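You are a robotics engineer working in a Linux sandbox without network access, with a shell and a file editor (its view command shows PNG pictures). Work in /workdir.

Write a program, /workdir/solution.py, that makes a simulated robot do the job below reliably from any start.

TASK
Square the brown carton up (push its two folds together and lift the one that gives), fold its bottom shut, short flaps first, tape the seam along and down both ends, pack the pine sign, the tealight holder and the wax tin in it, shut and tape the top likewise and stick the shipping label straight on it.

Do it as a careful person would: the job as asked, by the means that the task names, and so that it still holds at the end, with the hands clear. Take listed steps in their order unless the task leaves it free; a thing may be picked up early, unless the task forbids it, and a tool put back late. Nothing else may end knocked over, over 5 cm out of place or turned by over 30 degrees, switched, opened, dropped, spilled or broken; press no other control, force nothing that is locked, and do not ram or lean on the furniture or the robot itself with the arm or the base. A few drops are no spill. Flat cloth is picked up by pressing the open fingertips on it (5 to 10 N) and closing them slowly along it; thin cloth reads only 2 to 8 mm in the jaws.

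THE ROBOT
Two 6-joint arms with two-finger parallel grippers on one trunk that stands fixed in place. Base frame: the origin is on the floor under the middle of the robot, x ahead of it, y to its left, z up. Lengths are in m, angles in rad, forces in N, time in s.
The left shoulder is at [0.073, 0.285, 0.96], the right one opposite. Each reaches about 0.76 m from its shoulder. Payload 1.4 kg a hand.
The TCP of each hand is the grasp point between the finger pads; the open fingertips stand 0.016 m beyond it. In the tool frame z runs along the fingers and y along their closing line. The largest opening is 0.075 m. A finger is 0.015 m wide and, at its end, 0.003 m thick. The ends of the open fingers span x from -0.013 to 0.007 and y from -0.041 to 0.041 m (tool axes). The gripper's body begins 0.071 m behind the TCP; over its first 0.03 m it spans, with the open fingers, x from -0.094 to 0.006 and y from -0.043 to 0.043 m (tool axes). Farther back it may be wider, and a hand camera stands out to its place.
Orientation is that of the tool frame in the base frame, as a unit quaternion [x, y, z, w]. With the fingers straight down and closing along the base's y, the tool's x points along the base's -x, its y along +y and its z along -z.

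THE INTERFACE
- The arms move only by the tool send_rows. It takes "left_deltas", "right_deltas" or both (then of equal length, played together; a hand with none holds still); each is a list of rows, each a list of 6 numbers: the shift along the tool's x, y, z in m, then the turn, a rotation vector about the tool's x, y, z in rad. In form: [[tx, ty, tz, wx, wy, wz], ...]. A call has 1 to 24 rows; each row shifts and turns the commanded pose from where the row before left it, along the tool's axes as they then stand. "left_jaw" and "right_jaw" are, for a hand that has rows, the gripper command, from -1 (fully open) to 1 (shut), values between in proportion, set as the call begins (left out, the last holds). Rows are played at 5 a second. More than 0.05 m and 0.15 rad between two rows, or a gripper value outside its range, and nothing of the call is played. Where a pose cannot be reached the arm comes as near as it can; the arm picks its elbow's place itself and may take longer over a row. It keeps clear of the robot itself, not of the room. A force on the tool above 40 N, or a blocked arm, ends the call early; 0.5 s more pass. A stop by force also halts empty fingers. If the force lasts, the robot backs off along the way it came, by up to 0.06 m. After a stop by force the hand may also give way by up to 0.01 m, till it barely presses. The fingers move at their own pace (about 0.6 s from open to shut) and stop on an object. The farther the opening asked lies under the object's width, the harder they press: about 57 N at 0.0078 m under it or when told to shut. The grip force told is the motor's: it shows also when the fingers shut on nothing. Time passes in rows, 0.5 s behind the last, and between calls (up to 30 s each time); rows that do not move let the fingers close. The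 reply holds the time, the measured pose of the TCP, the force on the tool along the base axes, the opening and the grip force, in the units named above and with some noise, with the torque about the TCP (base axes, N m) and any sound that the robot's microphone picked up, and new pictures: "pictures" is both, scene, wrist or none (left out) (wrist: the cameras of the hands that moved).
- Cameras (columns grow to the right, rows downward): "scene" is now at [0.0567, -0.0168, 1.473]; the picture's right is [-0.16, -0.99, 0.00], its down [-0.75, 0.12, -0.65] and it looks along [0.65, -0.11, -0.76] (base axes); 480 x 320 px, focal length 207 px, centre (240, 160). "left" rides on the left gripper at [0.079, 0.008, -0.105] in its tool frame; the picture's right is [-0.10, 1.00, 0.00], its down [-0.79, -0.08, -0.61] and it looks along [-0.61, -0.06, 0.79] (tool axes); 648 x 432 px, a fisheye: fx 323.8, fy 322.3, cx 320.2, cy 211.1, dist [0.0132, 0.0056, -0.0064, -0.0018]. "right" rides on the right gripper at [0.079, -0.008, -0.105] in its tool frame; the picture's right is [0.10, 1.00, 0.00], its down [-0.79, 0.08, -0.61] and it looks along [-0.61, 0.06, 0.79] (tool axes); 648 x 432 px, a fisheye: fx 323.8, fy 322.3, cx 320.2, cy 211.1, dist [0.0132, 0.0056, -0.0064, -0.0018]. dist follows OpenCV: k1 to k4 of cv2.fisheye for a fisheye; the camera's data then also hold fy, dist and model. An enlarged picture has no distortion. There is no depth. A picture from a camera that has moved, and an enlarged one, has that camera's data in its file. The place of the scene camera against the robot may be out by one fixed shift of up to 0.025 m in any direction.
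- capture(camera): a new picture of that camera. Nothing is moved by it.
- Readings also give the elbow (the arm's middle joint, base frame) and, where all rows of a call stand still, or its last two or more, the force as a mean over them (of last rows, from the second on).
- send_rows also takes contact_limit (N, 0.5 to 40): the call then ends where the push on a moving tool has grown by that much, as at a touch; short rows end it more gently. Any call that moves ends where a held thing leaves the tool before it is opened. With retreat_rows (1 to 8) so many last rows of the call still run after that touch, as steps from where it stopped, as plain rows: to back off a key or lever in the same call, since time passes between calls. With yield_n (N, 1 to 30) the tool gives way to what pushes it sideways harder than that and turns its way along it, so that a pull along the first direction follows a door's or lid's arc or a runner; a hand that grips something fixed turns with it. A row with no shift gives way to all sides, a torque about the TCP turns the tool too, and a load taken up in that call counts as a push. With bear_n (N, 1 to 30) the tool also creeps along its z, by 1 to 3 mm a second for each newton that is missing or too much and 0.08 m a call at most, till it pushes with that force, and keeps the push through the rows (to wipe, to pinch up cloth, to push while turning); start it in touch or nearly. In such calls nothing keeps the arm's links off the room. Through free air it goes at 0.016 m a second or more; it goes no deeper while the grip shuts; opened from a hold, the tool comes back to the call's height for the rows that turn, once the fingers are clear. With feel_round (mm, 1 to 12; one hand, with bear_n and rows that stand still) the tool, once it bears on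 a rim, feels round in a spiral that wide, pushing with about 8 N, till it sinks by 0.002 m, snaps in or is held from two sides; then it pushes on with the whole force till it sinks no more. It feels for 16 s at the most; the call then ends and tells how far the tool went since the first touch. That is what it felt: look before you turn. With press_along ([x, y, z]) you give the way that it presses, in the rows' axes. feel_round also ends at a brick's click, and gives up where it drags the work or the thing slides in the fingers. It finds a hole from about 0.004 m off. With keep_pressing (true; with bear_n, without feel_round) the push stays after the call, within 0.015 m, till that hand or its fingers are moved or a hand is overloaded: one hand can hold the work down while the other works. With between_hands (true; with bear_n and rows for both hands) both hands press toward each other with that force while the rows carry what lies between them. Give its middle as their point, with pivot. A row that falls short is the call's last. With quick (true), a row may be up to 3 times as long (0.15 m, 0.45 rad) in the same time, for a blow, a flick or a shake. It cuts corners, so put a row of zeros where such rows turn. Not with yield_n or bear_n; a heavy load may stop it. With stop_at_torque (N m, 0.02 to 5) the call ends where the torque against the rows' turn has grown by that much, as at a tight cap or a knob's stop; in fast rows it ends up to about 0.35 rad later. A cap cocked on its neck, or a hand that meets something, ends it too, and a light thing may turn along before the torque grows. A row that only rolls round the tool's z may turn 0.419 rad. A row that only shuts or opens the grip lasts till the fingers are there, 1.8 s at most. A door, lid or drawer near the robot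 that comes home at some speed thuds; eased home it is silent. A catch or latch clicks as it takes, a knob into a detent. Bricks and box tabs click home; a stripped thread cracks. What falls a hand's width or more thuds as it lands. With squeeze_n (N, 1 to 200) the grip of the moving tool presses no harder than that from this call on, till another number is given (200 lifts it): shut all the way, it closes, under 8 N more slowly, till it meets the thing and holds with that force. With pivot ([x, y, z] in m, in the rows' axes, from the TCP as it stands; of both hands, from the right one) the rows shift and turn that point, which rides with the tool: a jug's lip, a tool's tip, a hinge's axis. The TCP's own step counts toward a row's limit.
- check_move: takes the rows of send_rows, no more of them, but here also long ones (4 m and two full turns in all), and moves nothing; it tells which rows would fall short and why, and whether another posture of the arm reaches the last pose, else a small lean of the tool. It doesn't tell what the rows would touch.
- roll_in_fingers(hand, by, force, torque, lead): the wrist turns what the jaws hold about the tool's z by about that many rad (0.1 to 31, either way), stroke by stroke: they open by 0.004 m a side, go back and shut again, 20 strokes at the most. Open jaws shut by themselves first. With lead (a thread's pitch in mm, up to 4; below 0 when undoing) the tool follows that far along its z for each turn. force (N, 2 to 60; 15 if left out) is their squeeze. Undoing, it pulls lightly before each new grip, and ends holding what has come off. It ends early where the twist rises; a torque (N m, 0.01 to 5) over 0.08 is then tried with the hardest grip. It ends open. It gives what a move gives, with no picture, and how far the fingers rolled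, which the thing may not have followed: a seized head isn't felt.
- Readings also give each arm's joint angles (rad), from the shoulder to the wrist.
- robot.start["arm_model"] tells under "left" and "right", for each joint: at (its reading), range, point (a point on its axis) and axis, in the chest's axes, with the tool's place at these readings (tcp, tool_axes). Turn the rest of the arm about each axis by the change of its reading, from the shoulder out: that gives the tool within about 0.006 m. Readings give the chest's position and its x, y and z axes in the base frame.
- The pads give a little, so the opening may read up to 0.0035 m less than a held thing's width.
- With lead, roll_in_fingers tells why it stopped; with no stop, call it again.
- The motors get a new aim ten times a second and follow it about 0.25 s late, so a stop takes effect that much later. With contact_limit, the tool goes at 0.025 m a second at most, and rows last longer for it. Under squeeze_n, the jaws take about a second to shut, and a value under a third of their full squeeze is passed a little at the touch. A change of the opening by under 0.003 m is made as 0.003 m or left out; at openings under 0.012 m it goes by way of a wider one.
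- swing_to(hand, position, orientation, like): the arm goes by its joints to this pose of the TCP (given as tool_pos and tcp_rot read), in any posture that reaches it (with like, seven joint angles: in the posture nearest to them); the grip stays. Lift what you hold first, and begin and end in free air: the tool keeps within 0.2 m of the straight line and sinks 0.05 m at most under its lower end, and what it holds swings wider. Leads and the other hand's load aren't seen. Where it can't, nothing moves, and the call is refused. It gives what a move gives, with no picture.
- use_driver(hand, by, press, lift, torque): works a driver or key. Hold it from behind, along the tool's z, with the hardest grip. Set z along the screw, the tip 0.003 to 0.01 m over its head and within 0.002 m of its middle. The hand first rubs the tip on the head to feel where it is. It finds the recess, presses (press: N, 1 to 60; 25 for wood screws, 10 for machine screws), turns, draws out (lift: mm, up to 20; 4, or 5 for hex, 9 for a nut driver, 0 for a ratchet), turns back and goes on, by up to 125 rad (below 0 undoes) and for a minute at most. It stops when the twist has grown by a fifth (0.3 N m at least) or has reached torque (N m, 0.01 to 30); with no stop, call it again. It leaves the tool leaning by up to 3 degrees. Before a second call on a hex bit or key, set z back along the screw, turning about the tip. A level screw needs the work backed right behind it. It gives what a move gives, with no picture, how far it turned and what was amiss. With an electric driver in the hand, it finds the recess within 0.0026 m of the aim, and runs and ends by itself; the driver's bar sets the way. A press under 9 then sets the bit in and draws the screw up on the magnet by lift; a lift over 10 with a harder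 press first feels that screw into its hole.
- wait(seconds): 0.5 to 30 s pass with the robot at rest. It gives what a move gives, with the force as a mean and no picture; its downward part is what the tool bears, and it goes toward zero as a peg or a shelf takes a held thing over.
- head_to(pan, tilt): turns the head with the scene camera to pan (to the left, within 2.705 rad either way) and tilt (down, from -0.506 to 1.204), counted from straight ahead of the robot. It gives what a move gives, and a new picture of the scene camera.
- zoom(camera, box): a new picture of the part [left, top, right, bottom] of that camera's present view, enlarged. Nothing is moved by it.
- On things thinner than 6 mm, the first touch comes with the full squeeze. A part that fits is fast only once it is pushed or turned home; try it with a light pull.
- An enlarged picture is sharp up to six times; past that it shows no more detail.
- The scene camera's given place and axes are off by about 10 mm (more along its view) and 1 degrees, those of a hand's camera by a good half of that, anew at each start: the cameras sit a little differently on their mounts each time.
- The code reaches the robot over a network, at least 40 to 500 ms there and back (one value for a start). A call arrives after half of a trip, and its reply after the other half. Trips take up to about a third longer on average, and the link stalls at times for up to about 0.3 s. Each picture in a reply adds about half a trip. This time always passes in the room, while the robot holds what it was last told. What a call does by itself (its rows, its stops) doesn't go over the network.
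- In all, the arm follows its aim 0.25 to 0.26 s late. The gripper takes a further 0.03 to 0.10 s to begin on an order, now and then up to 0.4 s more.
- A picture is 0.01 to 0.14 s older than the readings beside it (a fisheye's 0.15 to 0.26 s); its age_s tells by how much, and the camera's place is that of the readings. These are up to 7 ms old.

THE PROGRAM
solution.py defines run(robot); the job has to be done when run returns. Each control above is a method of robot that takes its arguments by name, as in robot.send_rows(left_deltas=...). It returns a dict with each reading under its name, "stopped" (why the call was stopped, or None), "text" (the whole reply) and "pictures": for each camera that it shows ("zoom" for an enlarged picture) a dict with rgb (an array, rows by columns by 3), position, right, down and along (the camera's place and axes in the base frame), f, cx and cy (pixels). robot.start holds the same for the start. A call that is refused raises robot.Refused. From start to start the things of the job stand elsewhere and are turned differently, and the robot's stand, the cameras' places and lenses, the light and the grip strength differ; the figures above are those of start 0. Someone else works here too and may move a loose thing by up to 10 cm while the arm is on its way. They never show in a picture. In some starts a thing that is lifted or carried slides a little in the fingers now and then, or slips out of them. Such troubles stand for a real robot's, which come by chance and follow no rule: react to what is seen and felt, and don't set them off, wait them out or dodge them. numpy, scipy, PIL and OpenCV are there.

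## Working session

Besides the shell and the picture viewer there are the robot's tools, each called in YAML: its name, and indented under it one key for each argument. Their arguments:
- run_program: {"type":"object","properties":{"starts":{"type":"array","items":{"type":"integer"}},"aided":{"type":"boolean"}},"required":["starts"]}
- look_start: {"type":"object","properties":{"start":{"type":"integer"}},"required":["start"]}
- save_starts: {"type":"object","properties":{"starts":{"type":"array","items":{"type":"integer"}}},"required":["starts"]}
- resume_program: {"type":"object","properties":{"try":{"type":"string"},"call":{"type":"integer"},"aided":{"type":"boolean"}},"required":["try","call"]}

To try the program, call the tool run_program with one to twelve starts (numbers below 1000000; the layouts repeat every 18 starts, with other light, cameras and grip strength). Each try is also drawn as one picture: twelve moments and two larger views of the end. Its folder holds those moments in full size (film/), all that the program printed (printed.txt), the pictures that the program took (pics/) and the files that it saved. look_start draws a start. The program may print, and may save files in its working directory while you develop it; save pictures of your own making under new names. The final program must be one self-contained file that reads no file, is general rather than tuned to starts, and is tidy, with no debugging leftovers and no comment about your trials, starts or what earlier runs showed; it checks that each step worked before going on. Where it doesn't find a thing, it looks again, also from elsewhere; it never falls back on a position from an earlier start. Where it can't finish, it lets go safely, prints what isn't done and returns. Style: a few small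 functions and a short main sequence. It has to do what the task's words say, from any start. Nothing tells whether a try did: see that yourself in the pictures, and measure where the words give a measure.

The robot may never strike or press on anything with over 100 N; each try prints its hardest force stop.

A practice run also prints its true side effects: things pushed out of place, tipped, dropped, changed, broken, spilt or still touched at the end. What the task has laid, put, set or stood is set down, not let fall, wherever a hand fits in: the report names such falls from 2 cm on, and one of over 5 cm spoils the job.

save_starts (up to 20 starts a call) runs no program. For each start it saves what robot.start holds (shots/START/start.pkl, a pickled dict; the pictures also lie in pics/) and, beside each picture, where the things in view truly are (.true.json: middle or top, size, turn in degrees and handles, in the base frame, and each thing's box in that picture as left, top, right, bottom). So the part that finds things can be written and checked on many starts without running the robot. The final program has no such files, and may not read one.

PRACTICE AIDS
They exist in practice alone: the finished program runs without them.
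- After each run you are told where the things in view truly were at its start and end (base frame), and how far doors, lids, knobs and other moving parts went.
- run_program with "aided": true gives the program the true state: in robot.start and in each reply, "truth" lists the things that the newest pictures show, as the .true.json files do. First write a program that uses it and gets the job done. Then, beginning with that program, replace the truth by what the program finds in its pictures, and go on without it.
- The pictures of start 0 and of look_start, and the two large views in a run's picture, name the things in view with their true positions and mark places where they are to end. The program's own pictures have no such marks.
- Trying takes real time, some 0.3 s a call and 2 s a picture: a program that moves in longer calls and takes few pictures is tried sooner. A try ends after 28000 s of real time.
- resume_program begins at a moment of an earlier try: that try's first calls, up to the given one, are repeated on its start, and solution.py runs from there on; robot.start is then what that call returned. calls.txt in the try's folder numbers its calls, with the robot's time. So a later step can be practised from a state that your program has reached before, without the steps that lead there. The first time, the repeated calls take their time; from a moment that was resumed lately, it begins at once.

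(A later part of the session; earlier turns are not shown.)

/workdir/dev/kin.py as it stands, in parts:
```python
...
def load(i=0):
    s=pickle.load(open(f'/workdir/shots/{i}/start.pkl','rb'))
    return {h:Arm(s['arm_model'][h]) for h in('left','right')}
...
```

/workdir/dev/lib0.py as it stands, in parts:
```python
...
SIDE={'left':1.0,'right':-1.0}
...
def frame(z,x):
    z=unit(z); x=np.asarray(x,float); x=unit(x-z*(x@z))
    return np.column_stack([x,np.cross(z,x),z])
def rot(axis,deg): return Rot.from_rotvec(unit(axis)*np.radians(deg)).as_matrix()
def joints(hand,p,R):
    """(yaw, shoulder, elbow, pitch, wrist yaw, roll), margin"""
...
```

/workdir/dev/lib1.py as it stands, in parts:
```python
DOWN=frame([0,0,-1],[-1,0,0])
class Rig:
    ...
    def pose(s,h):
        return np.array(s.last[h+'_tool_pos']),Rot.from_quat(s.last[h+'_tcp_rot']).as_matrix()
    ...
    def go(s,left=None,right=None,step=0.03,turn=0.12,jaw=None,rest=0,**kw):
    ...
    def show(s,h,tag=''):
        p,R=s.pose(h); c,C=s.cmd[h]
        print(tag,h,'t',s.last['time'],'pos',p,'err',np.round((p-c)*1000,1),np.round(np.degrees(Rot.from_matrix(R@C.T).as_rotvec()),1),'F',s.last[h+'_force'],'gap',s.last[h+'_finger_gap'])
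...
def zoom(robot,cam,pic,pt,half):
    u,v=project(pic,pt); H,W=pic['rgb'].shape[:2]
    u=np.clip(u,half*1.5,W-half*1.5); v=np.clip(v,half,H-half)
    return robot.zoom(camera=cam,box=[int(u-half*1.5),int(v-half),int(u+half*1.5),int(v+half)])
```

```bash
cd /workdir; head -16 runs/004_start1/printed.txt; cat > dev/mont.py <<'E'
import sys,glob
from PIL import Image,ImageDraw
# mont.py out cols scale files...
out,cols,sc=sys.argv[1],int(sys.argv[2]),float(sys.argv[3]); fs=sys.argv[4:]
ims=[Image.open(f).convert('RGB') for f in fs]
w,h=int(480*sc),int(320*sc)
W=Image.new('RGB',(w*cols,h*((len(ims)+cols-1)//cols)))
for i,(f,im) in enumerate(zip(fs,ims)):
    W.paste(im.resize((w,h),Image.LANCZOS),((i%cols)*w,(i//cols)*h))
    ImageDraw.Draw(W).text(((i%cols)*w+3,(i//cols)*h+3),f.split('/')[-1][:-4],fill=(255,255,0))
W.save(out)
E
python3 dev/mont.py pics/a.png 3 1.2 runs/004_start1/pics/*zoom.png
```

```text
 left t 2.0 pos [0.298  0.2962 0.9481] err [-2.  -3.8 -1.9] [-0.1  1.6  1.7] F [7.5, -0.1, 2.4] gap 0.075
still left t 2.7 pos [0.2995 0.2972 0.948 ] err [-0.5 -2.8 -2. ] [-0.2  1.3  0.7] F [6.4, 0.0, 2.4] gap 0.075
still left t 3.5 pos [0.2994 0.2972 0.9479] err [-0.6 -2.8 -2.1] [-0.2  1.3  0.7] F [7.0, 0.1, 1.9] gap 0.075
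still left t 4.2 pos [0.2994 0.2972 0.9479] err [-0.6 -2.8 -2.1] [-0.2  1.3  0.7] F [7.2, 0.5, 1.5] gap 0.075
out left t 5.2 pos [0.346  0.2973 0.9495] err [-4.  -2.7 -0.5] [-0.2 -0.8  0.7] F [-7.0, -0.8, -2.4] gap 0.075
back left t 6.2 pos [0.3005 0.2973 0.9496] err [ 0.5 -2.7 -0.4] [-0.2  0.6  0.6] F [5.7, -0.1, 1.9] gap 0.075
out left t 7.1 pos [0.3459 0.2977 0.9495] err [-4.1 -2.3 -0.5] [-0.2 -0.9  0.5] F [-7.4, -1.6, -2.9] gap 0.075
back left t 8.1 pos [0.3019 0.2979 0.9493] err [ 1.9 -2.1 -0.7] [-0.2  0.6  0.5] F [6.2, -0.3, 2.0] gap 0.075
out left t 9.1 pos [0.2966 0.3478 0.9488] err [-3.4 -2.2 -1.2] [-0.1  0.8  1.6] F [2.5, -0.5, 0.2] gap 0.075
back left t 10.0 pos [0.3004 0.3029 0.9483] err [ 0.4  2.9 -1.7] [-0.2  0.9 -1.3] F [7.7, 1.1, 2.1] gap 0.075
out left t 11.0 pos [0.2956 0.3489 0.9484] err [-4.4 -1.1 -1.6] [-0.1  1.   1.6] F [0.5, 0.3, -0.8] gap 0.075
back left t 11.9 pos [0.2998 0.3028 0.9486] err [-0.2  2.8 -1.4] [-0.2  1.  -1.4] F [6.2, 0.7, 1.2] gap 0.075
out left t 12.9 pos [0.2974 0.301  0.9091] err [-2.6  1.   9.1] [-0.2  0.1 -0.2] F [0.8, 1.4, 3.1] gap 0.075
back left t 13.8 pos [0.3046 0.301  0.9393] err [  4.6   1.  -10.7] [-0.2 -0.1 -0.2] F [0.7, 0.8, -4.0] gap 0.075
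out left t 14.8 pos [0.2959 0.2996 0.908 ] err [-4.1 -0.4  8. ] [-0.2  0.3 -0.2] F [0.1, 0.3, 3.2] gap 0.075
back left t 15.8 pos [0.3031 0.2999 0.9388] err [  3.1  -0.1 -11.2] [-0.2 -0.  -0.2] F [0.8, 0.4, -3.1] gap 0.075
```

View /workdir/pics/a.png

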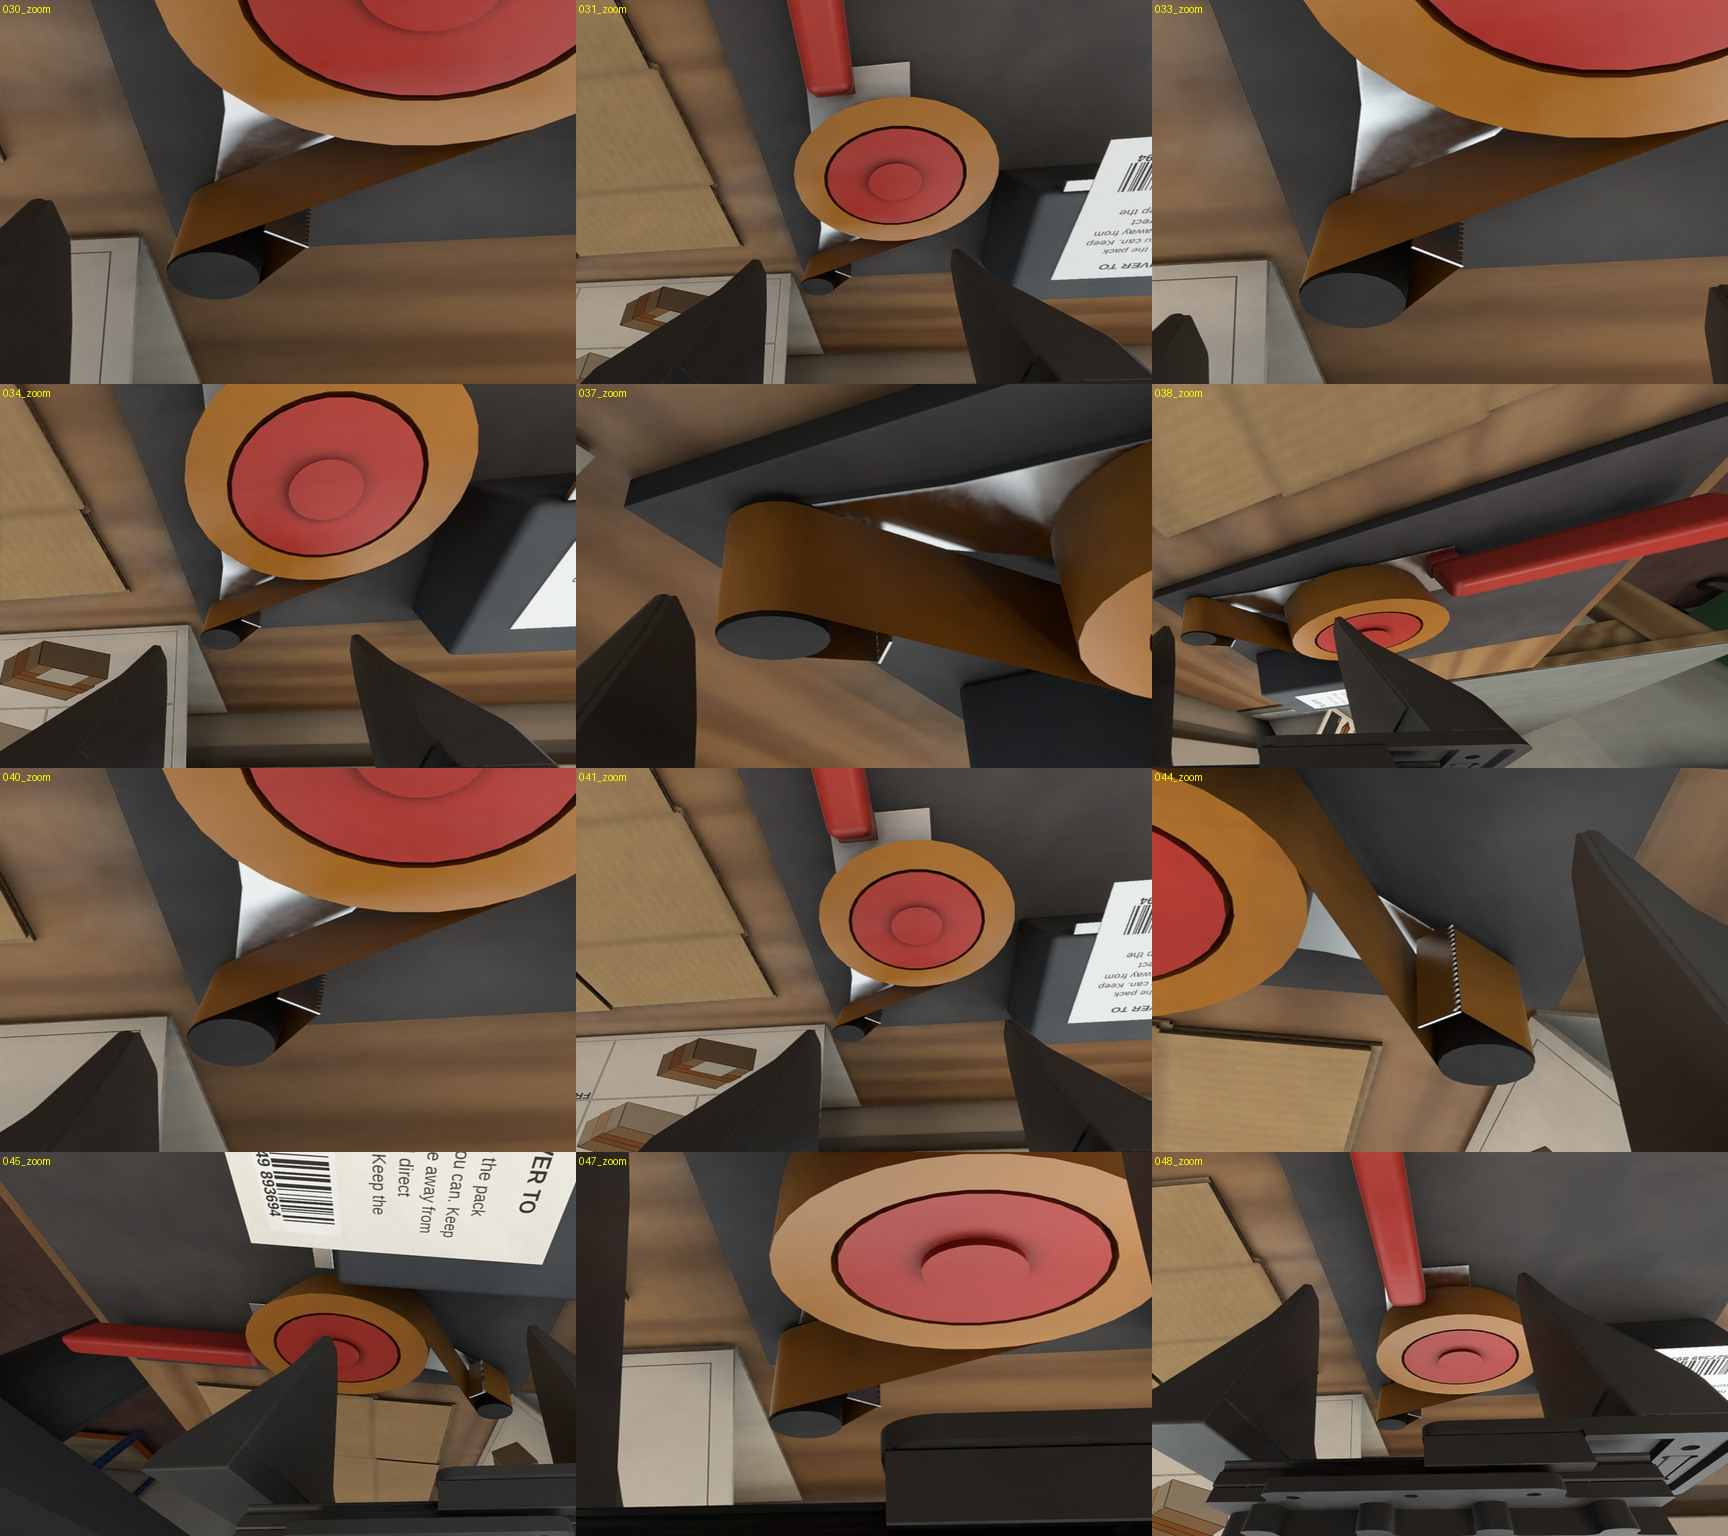

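```bash
cd /workdir; cat > dev/e2.py <<'E'
import pickle
def run(robot):
    g=Rig(robot); log=[]
    robot.head_to(pan=0.0,tilt=1.0)
    g.go(right=([0.25,-0.45,0.95],DOWN))
    # hand views: tool y towards the camera, tool x towards the camera
    for p,R,j in (([0.40,-0.02,0.98],frame([0.3,-1,-0.1],[0.7,0,0.5]),-1),([0.40,-0.02,0.98],frame([0.3,-1,-0.1],[-0.5,0,0.8]),-1),([0.40,-0.02,0.98],frame([0.3,-1,-0.1],[-0.5,0,0.8]),1),([0.40,-0.02,0.98],frame([0.3,-1,-0.1],[-0.8,0,-0.5]),1)):
        print(joints('left',np.array(p),R))
        if joints('left',np.array(p),R)[1]<0: continue
        r=g.go(left=(p,R),jaw=j,rest=4,pictures='both'); g.show('left')
        zoom(robot,'scene',r['pictures']['scene'],g.pose('left')[0]-0.07*R[:,2],55)
    g.go(left=([0.3,0.3,0.95],DOWN))
    rng=np.random.default_rng(0)
    for i in range(60):
        w={}
        for h in SIDE:
            while True:
                p=np.array([rng.uniform(0.28,0.5),SIDE[h]*rng.uniform(0.17,0.35),rng.uniform(0.9,1.05)])
                R=rot([0,1,0],-rng.uniform(0,60))@rot([1,0,0],rng.uniform(-30,30))@rot([0,0,1],rng.uniform(-60,60))@DOWN
                if i%3:
                    p=g.cmd[h][0]+rng.normal(0,0.02,3); R=rot(rng.normal(size=3),8)@g.cmd[h][1]
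                if joints(h,p,R)[1]>0.15 and p[2]>0.88 and p[0]<0.52 and SIDE[h]*p[1]>0.15: break
            w[h]=(p,R)
        r=g.go(rest=2,**w)
        log.append({h:(g.cmd[h],g.pose(h),r[h+'_joint angles'],r[h+'_force'],r[h+'_ft_torque']) for h in SIDE})
    pickle.dump(log,open('log.pkl','wb'))
E
cat dev/lib0.py dev/lib1.py dev/e2.py > solution.py
python3 - <<'E'
exec(open('/workdir/dev/lib0.py').read())
for p,R,j in (([0.40,-0.02,0.98],frame([0.3,-1,-0.1],[0.7,0,0.5]),-1),([0.40,-0.02,0.98],frame([0.3,-1,-0.1],[-0.5,0,0.8]),-1),([0.40,-0.02,0.98],frame([0.3,-1,-0.1],[-0.5,0,0.8]),1),([0.40,-0.02,0.98],frame([0.3,-1,-0.1],[-0.8,0,-0.5]),1)):
        print(joints('left',np.array(p),R))
E
```

```text
(array([-0.5795,  0.3961,  2.519 , -1.2197, -0.696 ,  2.3077]), np.float64(-0.2486698273060548))
(array([-0.4503,  0.5215,  2.3493, -1.1592, -0.8241, -2.4888]), np.float64(-0.42977689494859606))
(array([-0.4503,  0.5215,  2.3493, -1.1592, -0.8241, -2.4888]), np.float64(-0.42977689494859606))
(array([-0.4373,  0.3459,  2.245 , -0.8773, -0.837 , -0.8685]), np.float64(0.6586861009587145))
```

```bash
cd /workdir; python3 - <<'E'
s=open('dev/e2.py').read()
a=s.index("    for p,R,j in"); b=s.index("        print(joints")
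L="(([0.40,-0.08,0.98],frame([0.0,-1,0],[-0.8,0,-0.6]),-1),([0.40,-0.08,0.98],frame([0,-1,0],[0.6,0,-0.8]),-1),([0.40,-0.08,0.98],frame([0,-1,0],[0.6,0,-0.8]),1),([0.40,-0.08,0.98],frame([0.0,-1,0],[-0.8,0,-0.6]),1))"
s=s[:a]+"    for p,R,j in "+L+":\n"+s[b:]
open('dev/e2.py','w').write(s)
exec(open('/workdir/dev/lib0.py').read())
for p,R,j in eval(L): print(joints('left',np.array(p),R))
E
cat dev/lib0.py dev/lib1.py dev/e2.py > solution.py
```

```text
(array([-0.5179,  0.6107,  1.9392, -0.9791, -1.0529, -0.9273]), np.float64(0.4831434461250417))
(array([-0.5984,  0.4405,  2.1856, -1.0554, -0.9724,  0.6435]), np.float64(0.48064297810217305))
(array([-0.5984,  0.4405,  2.1856, -1.0554, -0.9724,  0.6435]), np.float64(0.48064297810217305))
(array([-0.5179,  0.6107,  1.9392, -0.9791, -1.0529, -0.9273]), np.float64(0.4831434461250417))
```

run_program:
  starts: [1]

```text
start 1: the program ran to its end; ended at 137 s after 71 calls; force stops 0; side effects: none; picture: runs/005_start1/film.png
truly, at the start (base frame, m): pine sign middle [0.591, -0.479, 0.764], turned -143.0 degrees; brown carton inside top [0.385, 0.045, 0.818], turned -90.0 degrees; tealight holder middle [0.481, -0.409, 0.775], turned -149.0 degrees; wax tin middle [0.562, -0.354, 0.769], turned -145.0 degrees; shipping label middle [0.505, 0.407, 0.83], turned -90.0 degrees; brown carton left bottom flap middle [0.345, 0.075, 0.748], turned to 0.0 degrees (shut 90.0, open 0.0); brown carton front bottom flap middle [0.341, 0.045, 0.742], turned to 0.0 degrees (shut 90.0, open 0.0); brown carton left wall middle [0.43, 0.075, 0.748], turned to 2.0 degrees (shut 90.0, open 0.0); red tape gun middle [0.434, 0.267, 0.784], turned 0.0 degrees; brown carton left top flap middle [0.515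, 0.075, 0.748], turned to 0.0 degrees (shut 90.0, open 0.0); brown carton back bottom flap middle [0.341, -0.105, 0.751], turned to 0.0 degrees (shut 90.0, open 0.0); brown carton front top flap middle [0.519, 0.045, 0.742], turned to 0.0 degrees (shut 90.0, open 0.0); brown carton back wall middle [0.43, -0.105, 0.751], turned to 178.0 degrees (shut 90.0, open 0.0); brown carton right bottom flap middle [0.345, -0.135, 0.744], turned to -0.0 degrees (shut 90.0, open 0.0); black work board middle [0.44, 0.335, 0.747], turned -90.0 degrees; brown carton right wall middle [0.43, -0.135, 0.744], turned to 2.0 degrees (shut 90.0, open 0.0)
truly, at the end (base frame, m): pine sign middle [0.591, -0.479, 0.764], turned -143.0 degrees; brown carton inside top [0.385, 0.045, 0.818], turned -90.0 degrees; tealight holder middle [0.481, -0.409, 0.775], turned -149.0 degrees; wax tin middle [0.562, -0.354, 0.769], turned -145.0 degrees; shipping label middle [0.505, 0.407, 0.83], turned -90.0 degrees; red tape gun middle [0.434, 0.267, 0.784], turned 0.0 degrees; brown carton left wall middle [0.43, 0.075, 0.748], turned to 2.0 degrees (shut 90.0, open 0.0); black work board middle [0.44, 0.335, 0.747], turned -90.0 degrees; brown carton left top flap middle [0.515, 0.075, 0.748], turned to 0.0 degrees (shut 90.0, open 0.0); brown carton left bottom flap middle [0.345, 0.075, 0.748], turned to 0.0 degrees (shut 90.0, open 0.0); label feeder middle [0.531, 0.407, 0.792], turned -90.0 degrees; red work board middle [0.551, -0.422, 0.747], turned -145.0 degrees; brown carton front top flap middle [0.519, 0.045, 0.742], turned to 0.0 degrees (shut 90.0, open 0.0); brown carton front bottom flap middle [0.341, 0.045, 0.742], turned to 0.0 degrees (shut 90.0, open 0.0); brown carton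 right wall middle [0.43, -0.135, 0.744], turned to 2.0 degrees (shut 90.0, open 0.0); brown carton right bottom flap middle [0.345, -0.135, 0.744], turned to -0.0 degrees (shut 90.0, open 0.0)
truly, parts that move: brown carton left bottom flap turns from 90 (shut) to 0 (open) degrees: 0 at the start, 0 to 0 on the way, 0 at the end; brown carton front bottom flap turns from 90 (shut) to 0 (open) degrees: 0 at the start, 0 to 0 on the way, 0 at the end; brown carton left wall turns from 90 (shut) to 0 (open) degrees: 2 at the start, 2 to 2 on the way, 2 at the end; brown carton left top flap turns from 90 (shut) to 0 (open) degrees: 0 at the start, 0 to 0 on the way, 0 at the end; brown carton back bottom flap turns from 90 (shut) to 0 (open) degrees: 0 at the start, 0 to 0 on the way, 0 at the end; brown carton front top flap turns from 90 (shut) to 0 (open) degrees: 0 at the start, 0 to 0 on the way, 0 at the end; brown carton back wall turns from 90 (shut) to 0 (open) degrees: 178 at the start, 178 to 178 on the way, 178 at the end; brown carton right bottom flap turns from 90 (shut) to 0 (open) degrees: -0 at the start, -0 to -0 on the way, -0 at the end
(array([-0.5179,  0.6107,  1.9392, -0.9791, -1.0529, -0.9273]), np.float64(0.4831434461250417))
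 left t 6.2 pos [ 0.4023 -0.0771  0.9834] err [2.3 2.9 3.4] [ 0.4 -0.   1.6] F [-5.4, 4.1, 2.1] gap 0.075
(array([-0.5984,  0.4405,  2.1856, -1.0554, -0.9724,  0.6435]), np.float64(0.48064297810217305))
 left t 10.5 pos [ 0.4012 -0.0805  0.9651] err [  1.2  -0.5 -14.9] [ 1.3  2.8 -0.7] F [6.9, -3.7, -3.8] gap 0.075
(array([-0.5984,  0.4405,  2.1856, -1.0554, -0.9724,  0.6435]), np.float64(0.48064297810217305))
 left t 12.6 pos [ 0.4009 -0.0803  0.966 ] err [  0.9  -0.3 -14. ] [ 1.3  2.2 -0.7] F [6.9, -4.1, -3.4] gap 0.0
(array([-0.5179,  0.6107,  1.9392, -0.9791, -1.0529, -0.9273]), np.float64(0.4831434461250417))
 left t 16.9 pos [ 0.3976 -0.0804  0.9858] err [-2.4 -0.4  5.8] [-0.2 -1.8  0.6] F [-7.8, 3.9, 1.5] gap 0.0
```

```bash
cd /workdir; ls runs/005_start1; python3 dev/mont.py pics/a.png 2 1.6 runs/005_start1/pics/*zoom.png; cat > dev/fitj.py <<'E'
import pickle,sys
exec(open('/workdir/dev/lib0.py').read())
import matplotlib; matplotlib.use('Agg'); import matplotlib.pyplot as plt
log=pickle.load(open(sys.argv[1],'rb'))
def jac(h,p,R):
    q0=joints(h,p,R)[0]; Ji=np.zeros((6,6))
    for i in range(6):
        d=np.zeros(6); d[i]=1e-5
        Ji[:,i]=(joints(h,p+d[:3],Rot.from_rotvec(d[3:]).as_matrix()@R)[0]-q0)/1e-5
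    return np.linalg.inv(Ji)
fig,ax=plt.subplots(4,6,figsize=(18,10))
for k,h in enumerate(SIDE):
    qc=np.array([joints(h,*l[h][0])[0] for l in log]); qm=np.array([joints(h,*l[h][1])[0] for l in log])
    tau=np.array([jac(h,*l[h][1]).T@np.r_[l[h][3],l[h][4]] for l in log])
    for j in range(6):
        ax[2*k,j].plot(np.diff(qc[:,j]),(qc-qm)[1:,j],'.'); ax[2*k,j].grid(); ax[2*k,j].set_xlim(-.3,.3)
        ax[2*k+1,j].plot((qc-qm)[:,j],tau[:,j],'.'); ax[2*k+1,j].grid()
        print(h,j,np.polyfit((qc-qm)[:,j],tau[:,j],1))
plt.tight_layout(); plt.savefig('/workdir/pics/b.png',dpi=80)
E
python3 dev/fitj.py runs/005_start1/log.pkl
```

```text
calls.txt
film
film.png
log.pkl
pics
printed.txt
solution.pyTraceback (most recent call last):
  File "/workdir/dev/fitj.py", line 3, in <module>
    import matplotlib; matplotlib.use('Agg'); import matplotlib.pyplot as plt
    ^^^^^^^^^^^^^^^^^
ModuleNotFoundError: No module named 'matplotlib'
```

View /workdir/pics/a.png

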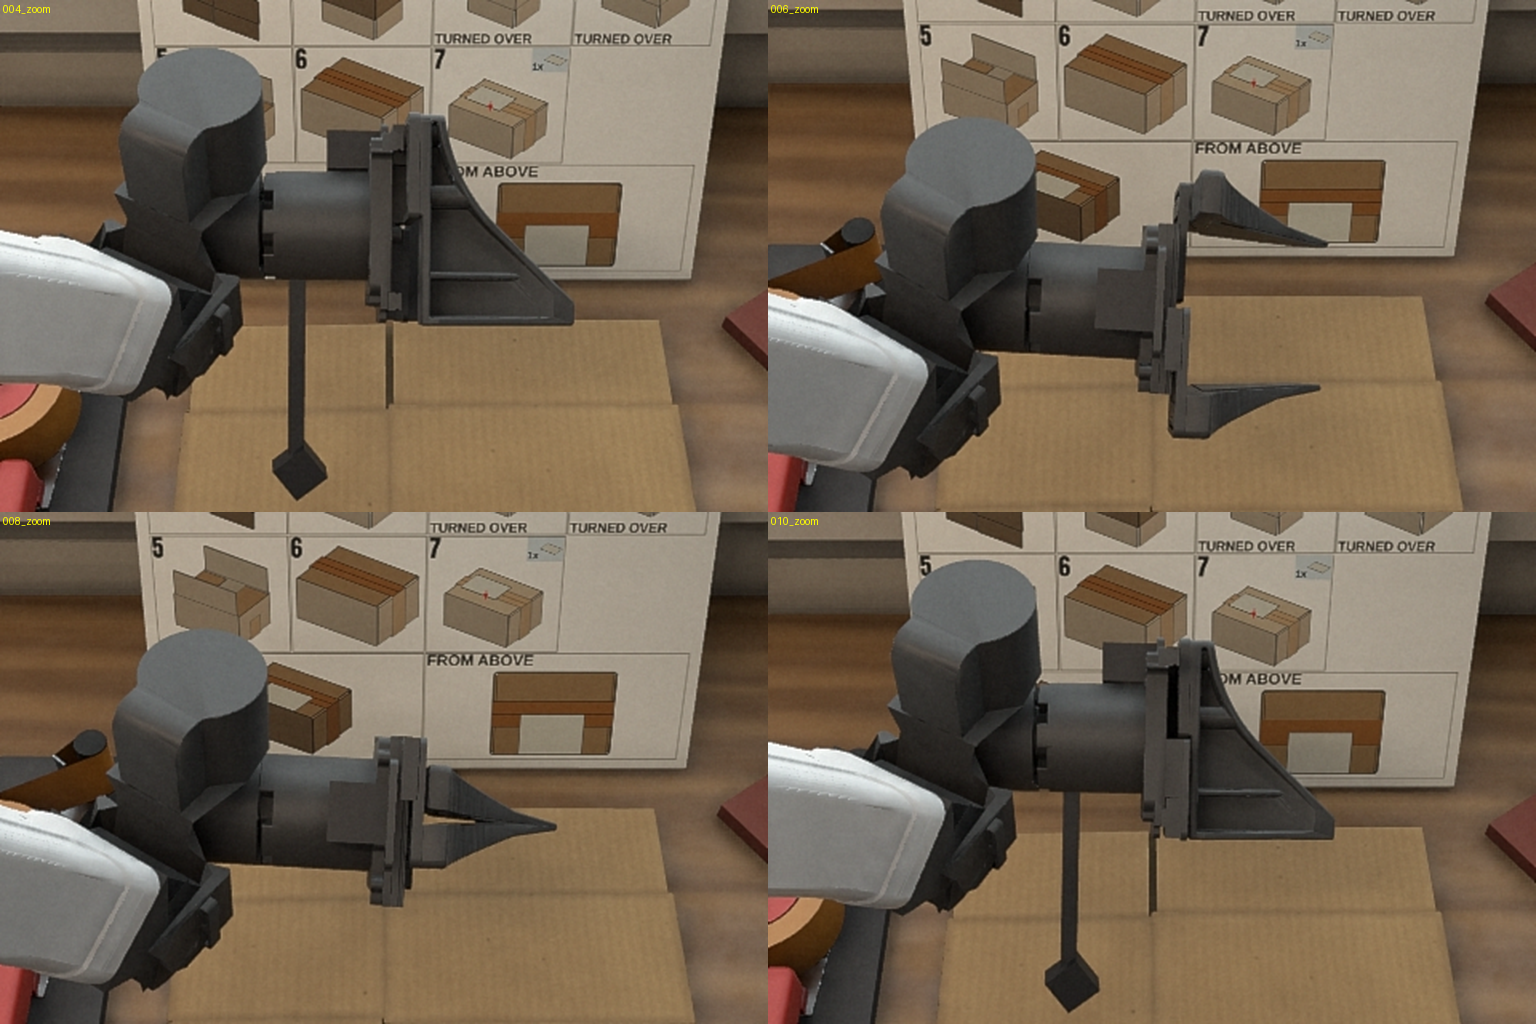

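```bash
cd /workdir; cat > dev/fitj.py <<'E'
import pickle,sys
exec(open('/workdir/dev/lib0.py').read())
log=pickle.load(open(sys.argv[1],'rb'))
def jac(h,p,R):
    q0=joints(h,p,R)[0]; Ji=np.zeros((6,6))
    for i in range(6):
        d=np.zeros(6); d[i]=1e-5
        Ji[:,i]=(joints(h,p+d[:3],Rot.from_rotvec(d[3:]).as_matrix()@R)[0]-q0)/1e-5
    return np.linalg.inv(Ji)
for k,h in enumerate(SIDE):
    qc=np.array([joints(h,*l[h][0])[0] for l in log]); qm=np.array([joints(h,*l[h][1])[0] for l in log])
    tau=np.array([jac(h,*l[h][1]).T@np.r_[l[h][3],l[h][4]] for l in log])
    for j in range(6):
        d=np.diff(qc[:,j]); e=(qc-qm)[1:,j]; t=tau[1:,j]
        a=np.polyfit(e,t,1)
        P=d>0.06;M=d<-0.06
        print(h,j,'k',a.round(2),'res',np.std(t-np.polyval(a,e)).round(3),' +: %.4f (%.4f)  -: %.4f (%.4f)'%(e[P].mean(),e[P].std(),e[M].mean(),e[M].std()))
E
python3 dev/fitj.py runs/005_start1/log.pkl
```

```text
left 0 k [-35.7    0.06] res 0.431  +: 0.0083 (0.0027)  -: -0.0028 (0.0026)
left 1 k [6.44 0.01] res 0.879  +: 0.0179 (0.0041)  -: -0.0139 (0.0139)
left 2 k [-100.27    0.26] res 0.69  +: 0.0177 (0.0111)  -: -0.0205 (0.0057)
left 3 k [24.16  0.25] res 1.094  +: 0.0203 (0.0063)  -: -0.0238 (0.0056)
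left 4 k [ 2.3  -0.09] res 0.225  +: 0.0176 (0.0065)  -: -0.0251 (0.0049)
left 5 k [-6.99 -0.03] res 0.157  +: 0.0141 (0.0050)  -: -0.0149 (0.0030)
right 0 k [-8.51  0.04] res 0.844  +: 0.0270 (0.0243)  -: 0.0141 (0.0219)
right 1 k [11.16  0.57] res 0.715  +: -0.0095 (0.0278)  -: -0.0408 (0.0312)
right 2 k [-52.87   1.38] res 1.719  +: 0.0360 (0.0204)  -: -0.0048 (0.0237)
right 3 k [23.1   0.33] res 1.315  +: 0.0229 (0.0111)  -: -0.0262 (0.0086)
right 4 k [ 2.58 -0.07] res 0.272  +: 0.0394 (0.0246)  -: 0.0013 (0.0209)
right 5 k [-4.82 -0.02] res 0.141  +: 0.0122 (0.0108)  -: -0.0172 (0.0119)
```

```bash
cd /workdir; cat >> dev/fitj.py <<'E'
for h in SIDE:
    qc=np.array([joints(h,*l[h][0])[0] for l in log]); qm=np.array([joints(h,*l[h][1])[0] for l in log])
    for i in range(1,60,2 if h=='right' else 4):
        print(h[0],i,np.round((qc[i]-qc[i-1])*100).astype(int),np.round((qc[i]-qm[i])*1000).astype(int),np.round(np.array(log[i][h][3])))
E
python3 dev/fitj.py runs/005_start1/log.pkl | tail -45; grep -c . runs/005_start1/printed.txt
```

```text
l 1 [ 0  0  3 -3 13 -4] [ -3  24   4 -14  19 -14] [-2.  1.  0.]
l 5 [  2  10 -18  20   0  -4] [  9  24 -28  16  -3 -11] [-6. -3. -4.]
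l 9 [ 31  38 -79 144  -2  18] [  8  11 -13  12  19  13] [-7. -2. -5.]
l 13 [-18 -16  10   0  20 -17] [ -3 -21  33 -20  22 -13] [4. 0. 5.]
l 17 [ -4   2   1   4   0 -18] [ -4  19  20  13 -16 -14] [-1.  2.  3.]
l 21 [-62 -46  -4  84 -11  36] [ -4 -13 -19  16 -12  14] [ 0.  0. -5.]
l 25 [-13  -3   2  16  11 -21] [ -5 -16   2  15  19 -13] [ 1.  1. -1.]
l 29 [ -3   3 -11  10  14  -8] [ -2   8 -12  14  16 -13] [-4.  1. -5.]
l 33 [ -32  -32   15   -1   89 -234] [ -5 -14 -23  22  18 -17] [-1.  1. -5.]
l 37 [-9  3  3  2  7  1] [-5 17 12 15 16 11] [-2.  0.  1.]
l 41 [  5   5  17 -28 -16  -2] [ 15  19  19 -28 -29 -15] [ 0. -0.  3.]
l 45 [ -11   -2   -2   53   26 -117] [ -3   9 -15  23  12 -20] [-4.  1. -2.]
l 49 [  1 -17   6  14  10  10] [  6 -21  20  28  19   5] [ 4. -1.  2.]
l 53 [-16  -2  -3   3  10   0] [  0  -3 -27  25  23  -1] [-1.  2. -6.]
l 57 [-86 -11 -27  -1 112  29] [  0  16 -18 -13  23  14] [-7.  4. -4.]
r 1 [-9  3 -2 11 18 -7] [ -6  10   4  38  15 -20] [1. 2. 2.]
r 3 [  45   41  -81   67  -67 -119] [  6  20 -24  24 -11 -20] [-10.  -2.  -6.]
r 5 [ -3  -8  24 -21  -3   9] [-10 -30  13 -23 -16  13] [10.  3.  4.]
r 7 [ -6  14 -12  10   6  -3] [ -7  15 -27  29  13 -11] [-4.  1. -3.]
r 9 [ 13  31  -9 -18  -8 -35] [ 10  15 -22 -22 -16 -14] [-5. -4. -1.]
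r 11 [-1  5  2  2  7 -5] [ -1  20  -3  18  16 -15] [-3. -3.  0.]
r 13 [-21   9 -12   3   2  -7] [ -7  13 -13  15  18 -15] [-6.  4. -5.]
r 15 [ 57 -66  77 -31  15 -43] [  9 -18  24 -29  10 -10] [ 4. -1.  5.]
r 17 [  7 -11   4   1 -10  21] [ 13 -12  12  29 -18  16] [ 4. -3.  3.]
r 19 [  2  12 -25  24  -8  -2] [ 13  21 -25  30 -17   3] [-9. -4. -4.]
r 21 [ 15 -65  66  -2  24  44] [  7 -21  19  -3  20   7] [6. 1. 4.]
r 23 [ 25   7 -20  25 -22  15] [  3  10 -25  28 -11   8] [-2. -6. -5.]
r 25 [ 13   6  -7  15 -18  11] [ 11  11 -27  31 -21  20] [-2. -4. -5.]
r 27 [ -56   47  -34   28  117 -120] [-11  18 -25  24  16 -17] [-8.  2. -3.]
r 29 [ 1 -4 14  2 -2  6] [ 10 -20   8   4 -17  15] [ 7. -2.  1.]
r 31 [  2 -10   7   3  11  -4] [  9 -61  50  12  79 -34] [ 4. -1.  2.]
r 33 [-22  86 -87  49  -9   6] [ 18 -23  31   9  34 -16] [-8.  5. -3.]
r 35 [  2   7  -7 -10   1  -6] [ 35 -32  29 -39  42 -33] [-8.  1. -4.]
r 37 [ -5   7 -14  17  -1   4] [ 26 -39  21  15  38   8] [-6.  0. -4.]
r 39 [-16  21 -14  16 -14  53] [ 29 -37  23   8  27   2] [-8.  2. -4.]
r 41 [  2  -2  -1   0   7 -10] [ 49 -58  32 -42  59 -25] [-4. -0. -2.]
r 43 [  7 -22   3  11  -1  12] [ 64 -76  56  15  12  18] [5. 1. 2.]
r 45 [ 34  -5  22   1  -1 -51] [ 80 -87  52  12  13  -1] [ 7.  4. -0.]
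r 47 [-13   9  -9   6   9  -7] [ 52 -40  16  10  41 -15] [-7. -3. -2.]
r 49 [  5   4  -5  12 -13  18] [ 57 -54   6  44  15  28] [-5. -5. -2.]
r 51 [ -86  -17   14   -3  161 -191] [ -4 -20  -1  53  80 -57] [-2.  7. -3.]
r 53 [ -1 -16  15  -9   5  -4] [ -7 -50  53 -10  82 -43] [ 4. -2.  4.]
r 55 [-14 -14  11  -1  10  -1] [ 23 -85  70   7  54  -1] [5. 2. 3.]
r 57 [-20 -21  35 -76   7 -29] [ 17 -79  57 -28  63  -8] [5. 2. 4.]
r 59 [ -9  -3 -11  15  18   2] [  7 -58  20  18  74   7] [-0.  2. -4.]
8
```

```bash
cd /workdir; cat > dev/lib1.py <<'E'
DOWN=frame([0,0,-1],[-1,0,0])
def tool_pose(hand,q):
    yaw,q2,q3,q4,side,roll=q
    fore=np.pi/2-q2-q3; pitch=q4-fore
    r=0.02+0.264*np.sin(q2)+0.245*np.cos(fore)-0.06*np.sin(fore)+0.074*np.cos(pitch)
    h=0.264*np.cos(q2)+0.245*np.sin(fore)+0.06*np.cos(fore)-0.074*np.sin(pitch)
    z=np.array([np.cos(pitch)*np.cos(side),np.sin(side),-np.sin(pitch)*np.cos(side)])
    x0=np.array([-np.sin(pitch),0,-np.cos(pitch)]); x=x0*np.cos(roll)+np.cross(z,x0)*np.sin(roll)
    Rz=rot([0,0,1],np.degrees(yaw)); R=Rz@frame(z,x)
    return np.array([0.06,0.3*SIDE[hand],0.96])+Rz@[r,0,h]+R@[0.044,0,0.1662],R
DRAG=np.array([0.005,0.016,0.019,0.02,0.018,0.013])
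class Rig:
    def __init__(s,robot):
        s.r=robot; s.last=robot.start; s.cmd={h:s.pose(h) for h in SIDE}; s.aim=dict(s.cmd); s.lead={h:np.zeros(6) for h in SIDE}
        s.log=[]
    def pose(s,h):
        return np.array(s.last[h+'_tool_pos']),Rot.from_quat(s.last[h+'_tcp_rot']).as_matrix()
    def swing(s,h,p,R):
        s.last=s.r.swing_to(hand=h,position=[float(v) for v in p],orientation=[float(v) for v in Rot.from_matrix(R).as_quat()])
        s.cmd[h]=s.aim[h]=(np.array(p,float),R); s.lead[h]=np.zeros(6)
    def rows(s,h,way,n):
        out=[]; p,R=s.aim[h]; cp,cR=s.cmd[h]; q=joints(h,p,R)[0]; lead=s.lead[h]
        for (p1,R1),k in zip(way,n):
            w=Rot.from_matrix(R.T@R1).as_rotvec(); p0,R0=p,R
            for i in range(1,k+1):
                p=p0+(p1-p0)*i/k; R=R0@Rot.from_rotvec(w*i/k).as_matrix()
                qn,m=joints(h,p,R)
                if m<0: print('OUT OF REACH',h,p,qn,m)
                lead=np.clip(lead+8*(qn-q),-DRAG,DRAG); q=qn
                pn,Rn=tool_pose(h,q+lead)
                d=cR.T@(pn-cp); t=Rot.from_matrix(cR.T@Rn).as_rotvec()
                f=min(1,0.049/max(np.linalg.norm(d),1e-9),0.148/max(np.linalg.norm(t),1e-9))
                cp,cR=cp+cR@d*f,cR@Rot.from_rotvec(t*f).as_matrix()
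                out.append(([*(d*f),*(t*f)],(cp,cR),(p,R),lead))
        return out
    def go(s,left=None,right=None,step=0.03,turn=0.1,jaw=None,rest=0,**kw):
        ways={h:(w if isinstance(w,list) else [w]) for h,w in(('left',left),('right',right)) if w is not None}
        n=[]
        for i in range(len(next(iter(ways.values())))):
            k=1
            for h,w in ways.items():
                a=w[i-1] if i else s.aim[h]
                k=max(k,np.linalg.norm(np.array(w[i][0])-a[0])/step,Rot.from_matrix(a[1].T@w[i][1]).magnitude()/turn)
            n.append(int(np.ceil(k-1e-6)))
        rows={h:s.rows(h,[(np.array(p,float),R) for p,R in w],n) for h,w in ways.items()}
        for h in rows: rows[h]+=[([0]*6,*rows[h][-1][1:])]*rest
        N=sum(n)+rest; pics=kw.pop('pictures',None)
        for i in range(0,N,24):
            a={h+'_deltas':[[float(v) for v in r[0]] for r in rows[h][i:i+24]] for h in rows}
            if jaw is not None: a.update({h+'_jaw':(jaw[h] if isinstance(jaw,dict) else jaw) for h in rows if not isinstance(jaw,dict) or h in jaw})
            if pics and i+24>=N: a['pictures']=pics
            s.last=s.r.send_rows(**a,**kw)
            for h in rows: _,s.cmd[h],s.aim[h],s.lead[h]=rows[h][i:i+24][-1]
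            s.log.append({h:(s.cmd[h],s.aim[h],s.pose(h),s.last[h+'_force'],s.last[h+'_ft_torque']) for h in SIDE})
            extra=[l for l in s.last['text'].split('\n') if not l.startswith(('time','left_','right_','chest','head','left joints','right joints'))]
            if extra: print('TEXT',extra)
            if s.last['stopped']:
                print('STOP',s.last['stopped'])
                for h in rows: s.cmd[h]=s.aim[h]=s.pose(h); s.lead[h]=np.zeros(6)
                break
        return s.last
    def show(s,h,tag=''):
        p,R=s.pose(h); c,C=s.aim[h]
        print(tag,h[0],'t',s.last['time'],'pos',p.round(3),'err',np.round((p-c)*1000).astype(int),np.round(np.degrees(Rot.from_matrix(R@C.T).as_rotvec()),1),'F',np.round(s.last[h+'_force']).astype(int),'gap',s.last[h+'_finger_gap'])
def tip(p,R,at=(-0.003,0,0.016)):
    return np.array(p,float)-R@np.array(at),R
def project(pic,P):
    d=np.asarray(P,float)-pic['position']; x,y,z=d@pic['right'],d@pic['down'],d@pic['along']
    if pic.get('model')=='fisheye':
        r=np.hypot(x,y); t=np.arctan2(r,z); k=pic['dist']
        g=t*(1+k[0]*t**2+k[1]*t**4+k[2]*t**6+k[3]*t**8)/np.maximum(r,1e-9)
        return np.stack([pic['cx']+pic['f']*g*x,pic['cy']+pic['fy']*g*y],-1)
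    return np.stack([pic['cx']+pic['f']*x/z,pic['cy']+pic.get('fy',pic['f'])*y/z],-1)
def zoom(robot,cam,pic,pt,half):
    u,v=project(pic,pt); H,W=pic['rgb'].shape[:2]
    u=np.clip(u,half*1.5,W-half*1.5); v=np.clip(v,half,H-half)
    return robot.zoom(camera=cam,box=[int(u-half*1.5),int(v-half),int(u+half*1.5),int(v+half)])
def tell(r,tag=''):
    out=[]
    for t in r.get('truth',[]):
        n=t['name']
        if n.startswith('brown carton') and 'now' in t: out.append('%s=%d'%(''.join(w[0] for w in n.split()[2:]),t['now']))
        if n=='brown carton inside': out.insert(0,'in%s y%d'%(t['top'],t['yaw']))
    print('   TRUE',tag,' '.join(out))
E
cat > dev/e3.py <<'E'
import pickle
def run(robot):
    g=Rig(robot)
    pic=robot.head_to(pan=0.0,tilt=1.0)['pictures']['scene']
    def look(tag=''): tell(zoom(robot,'scene',pic,[0.43,0.0,0.82],75),tag)
    X,Z=0.43,0.741
    RL=rot([1,0,0],-20)@DOWN; RR=rot([1,0,0],20)@DOWN
    g.swing('left',*tip([X,0.17,0.88],RL)); g.show('left')
    g.swing('right',*tip([X,-0.23,0.88],RR)); g.show('right')
    g.go(left=tip([X,0.165,0.77],RL),right=tip([X,-0.225,0.77],RR),jaw=1,rest=2); g.show('left'); g.show('right')
    g.go(left=tip([X,0.165,Z-0.004],RL),right=tip([X,-0.225,Z-0.004],RR),step=0.008,rest=2); g.show('left'); g.show('right')
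    look()
    g.go(left=tip([X,0.14,Z-0.002],RL),right=tip([X,-0.195,Z-0.002],RR),step=0.005,rest=2); g.show('left'); g.show('right')
    look()
    for a in (10,25,45,65,80,90):
        A=np.radians(a); k=0.015*np.cos(A)
        g.go(right=tip([X,-0.06-0.15*np.cos(A)+k,Z+0.15*np.sin(A)-0.004],RR),step=0.006,rest=2); g.show('left'); g.show('right')
        look(a)
    g.go(right=tip([X,-0.2,0.93],RR),step=0.01,rest=2)
    look('free')
    robot.wait(seconds=5)
    look('free')
    pickle.dump(g.log,open('log.pkl','wb'))
E
cat dev/lib0.py dev/lib1.py dev/e3.py > solution.py; python3 - <<'E'
exec(open('/workdir/dev/lib0.py').read());exec(open('/workdir/dev/lib1.py').read())
q=np.array([0.3,0.5,1.5,0.7,0.4,-0.8])
for h in SIDE: print(joints(h,*tool_pose(h,q)))
E
```

```text
(array([ 0.3,  0.5,  1.5,  0.7,  0.4, -0.8]), np.float64(0.8360000000000005))
(array([ 0.3,  0.5,  1.5,  0.7,  0.4, -0.8]), np.float64(0.8360000000000004))
```

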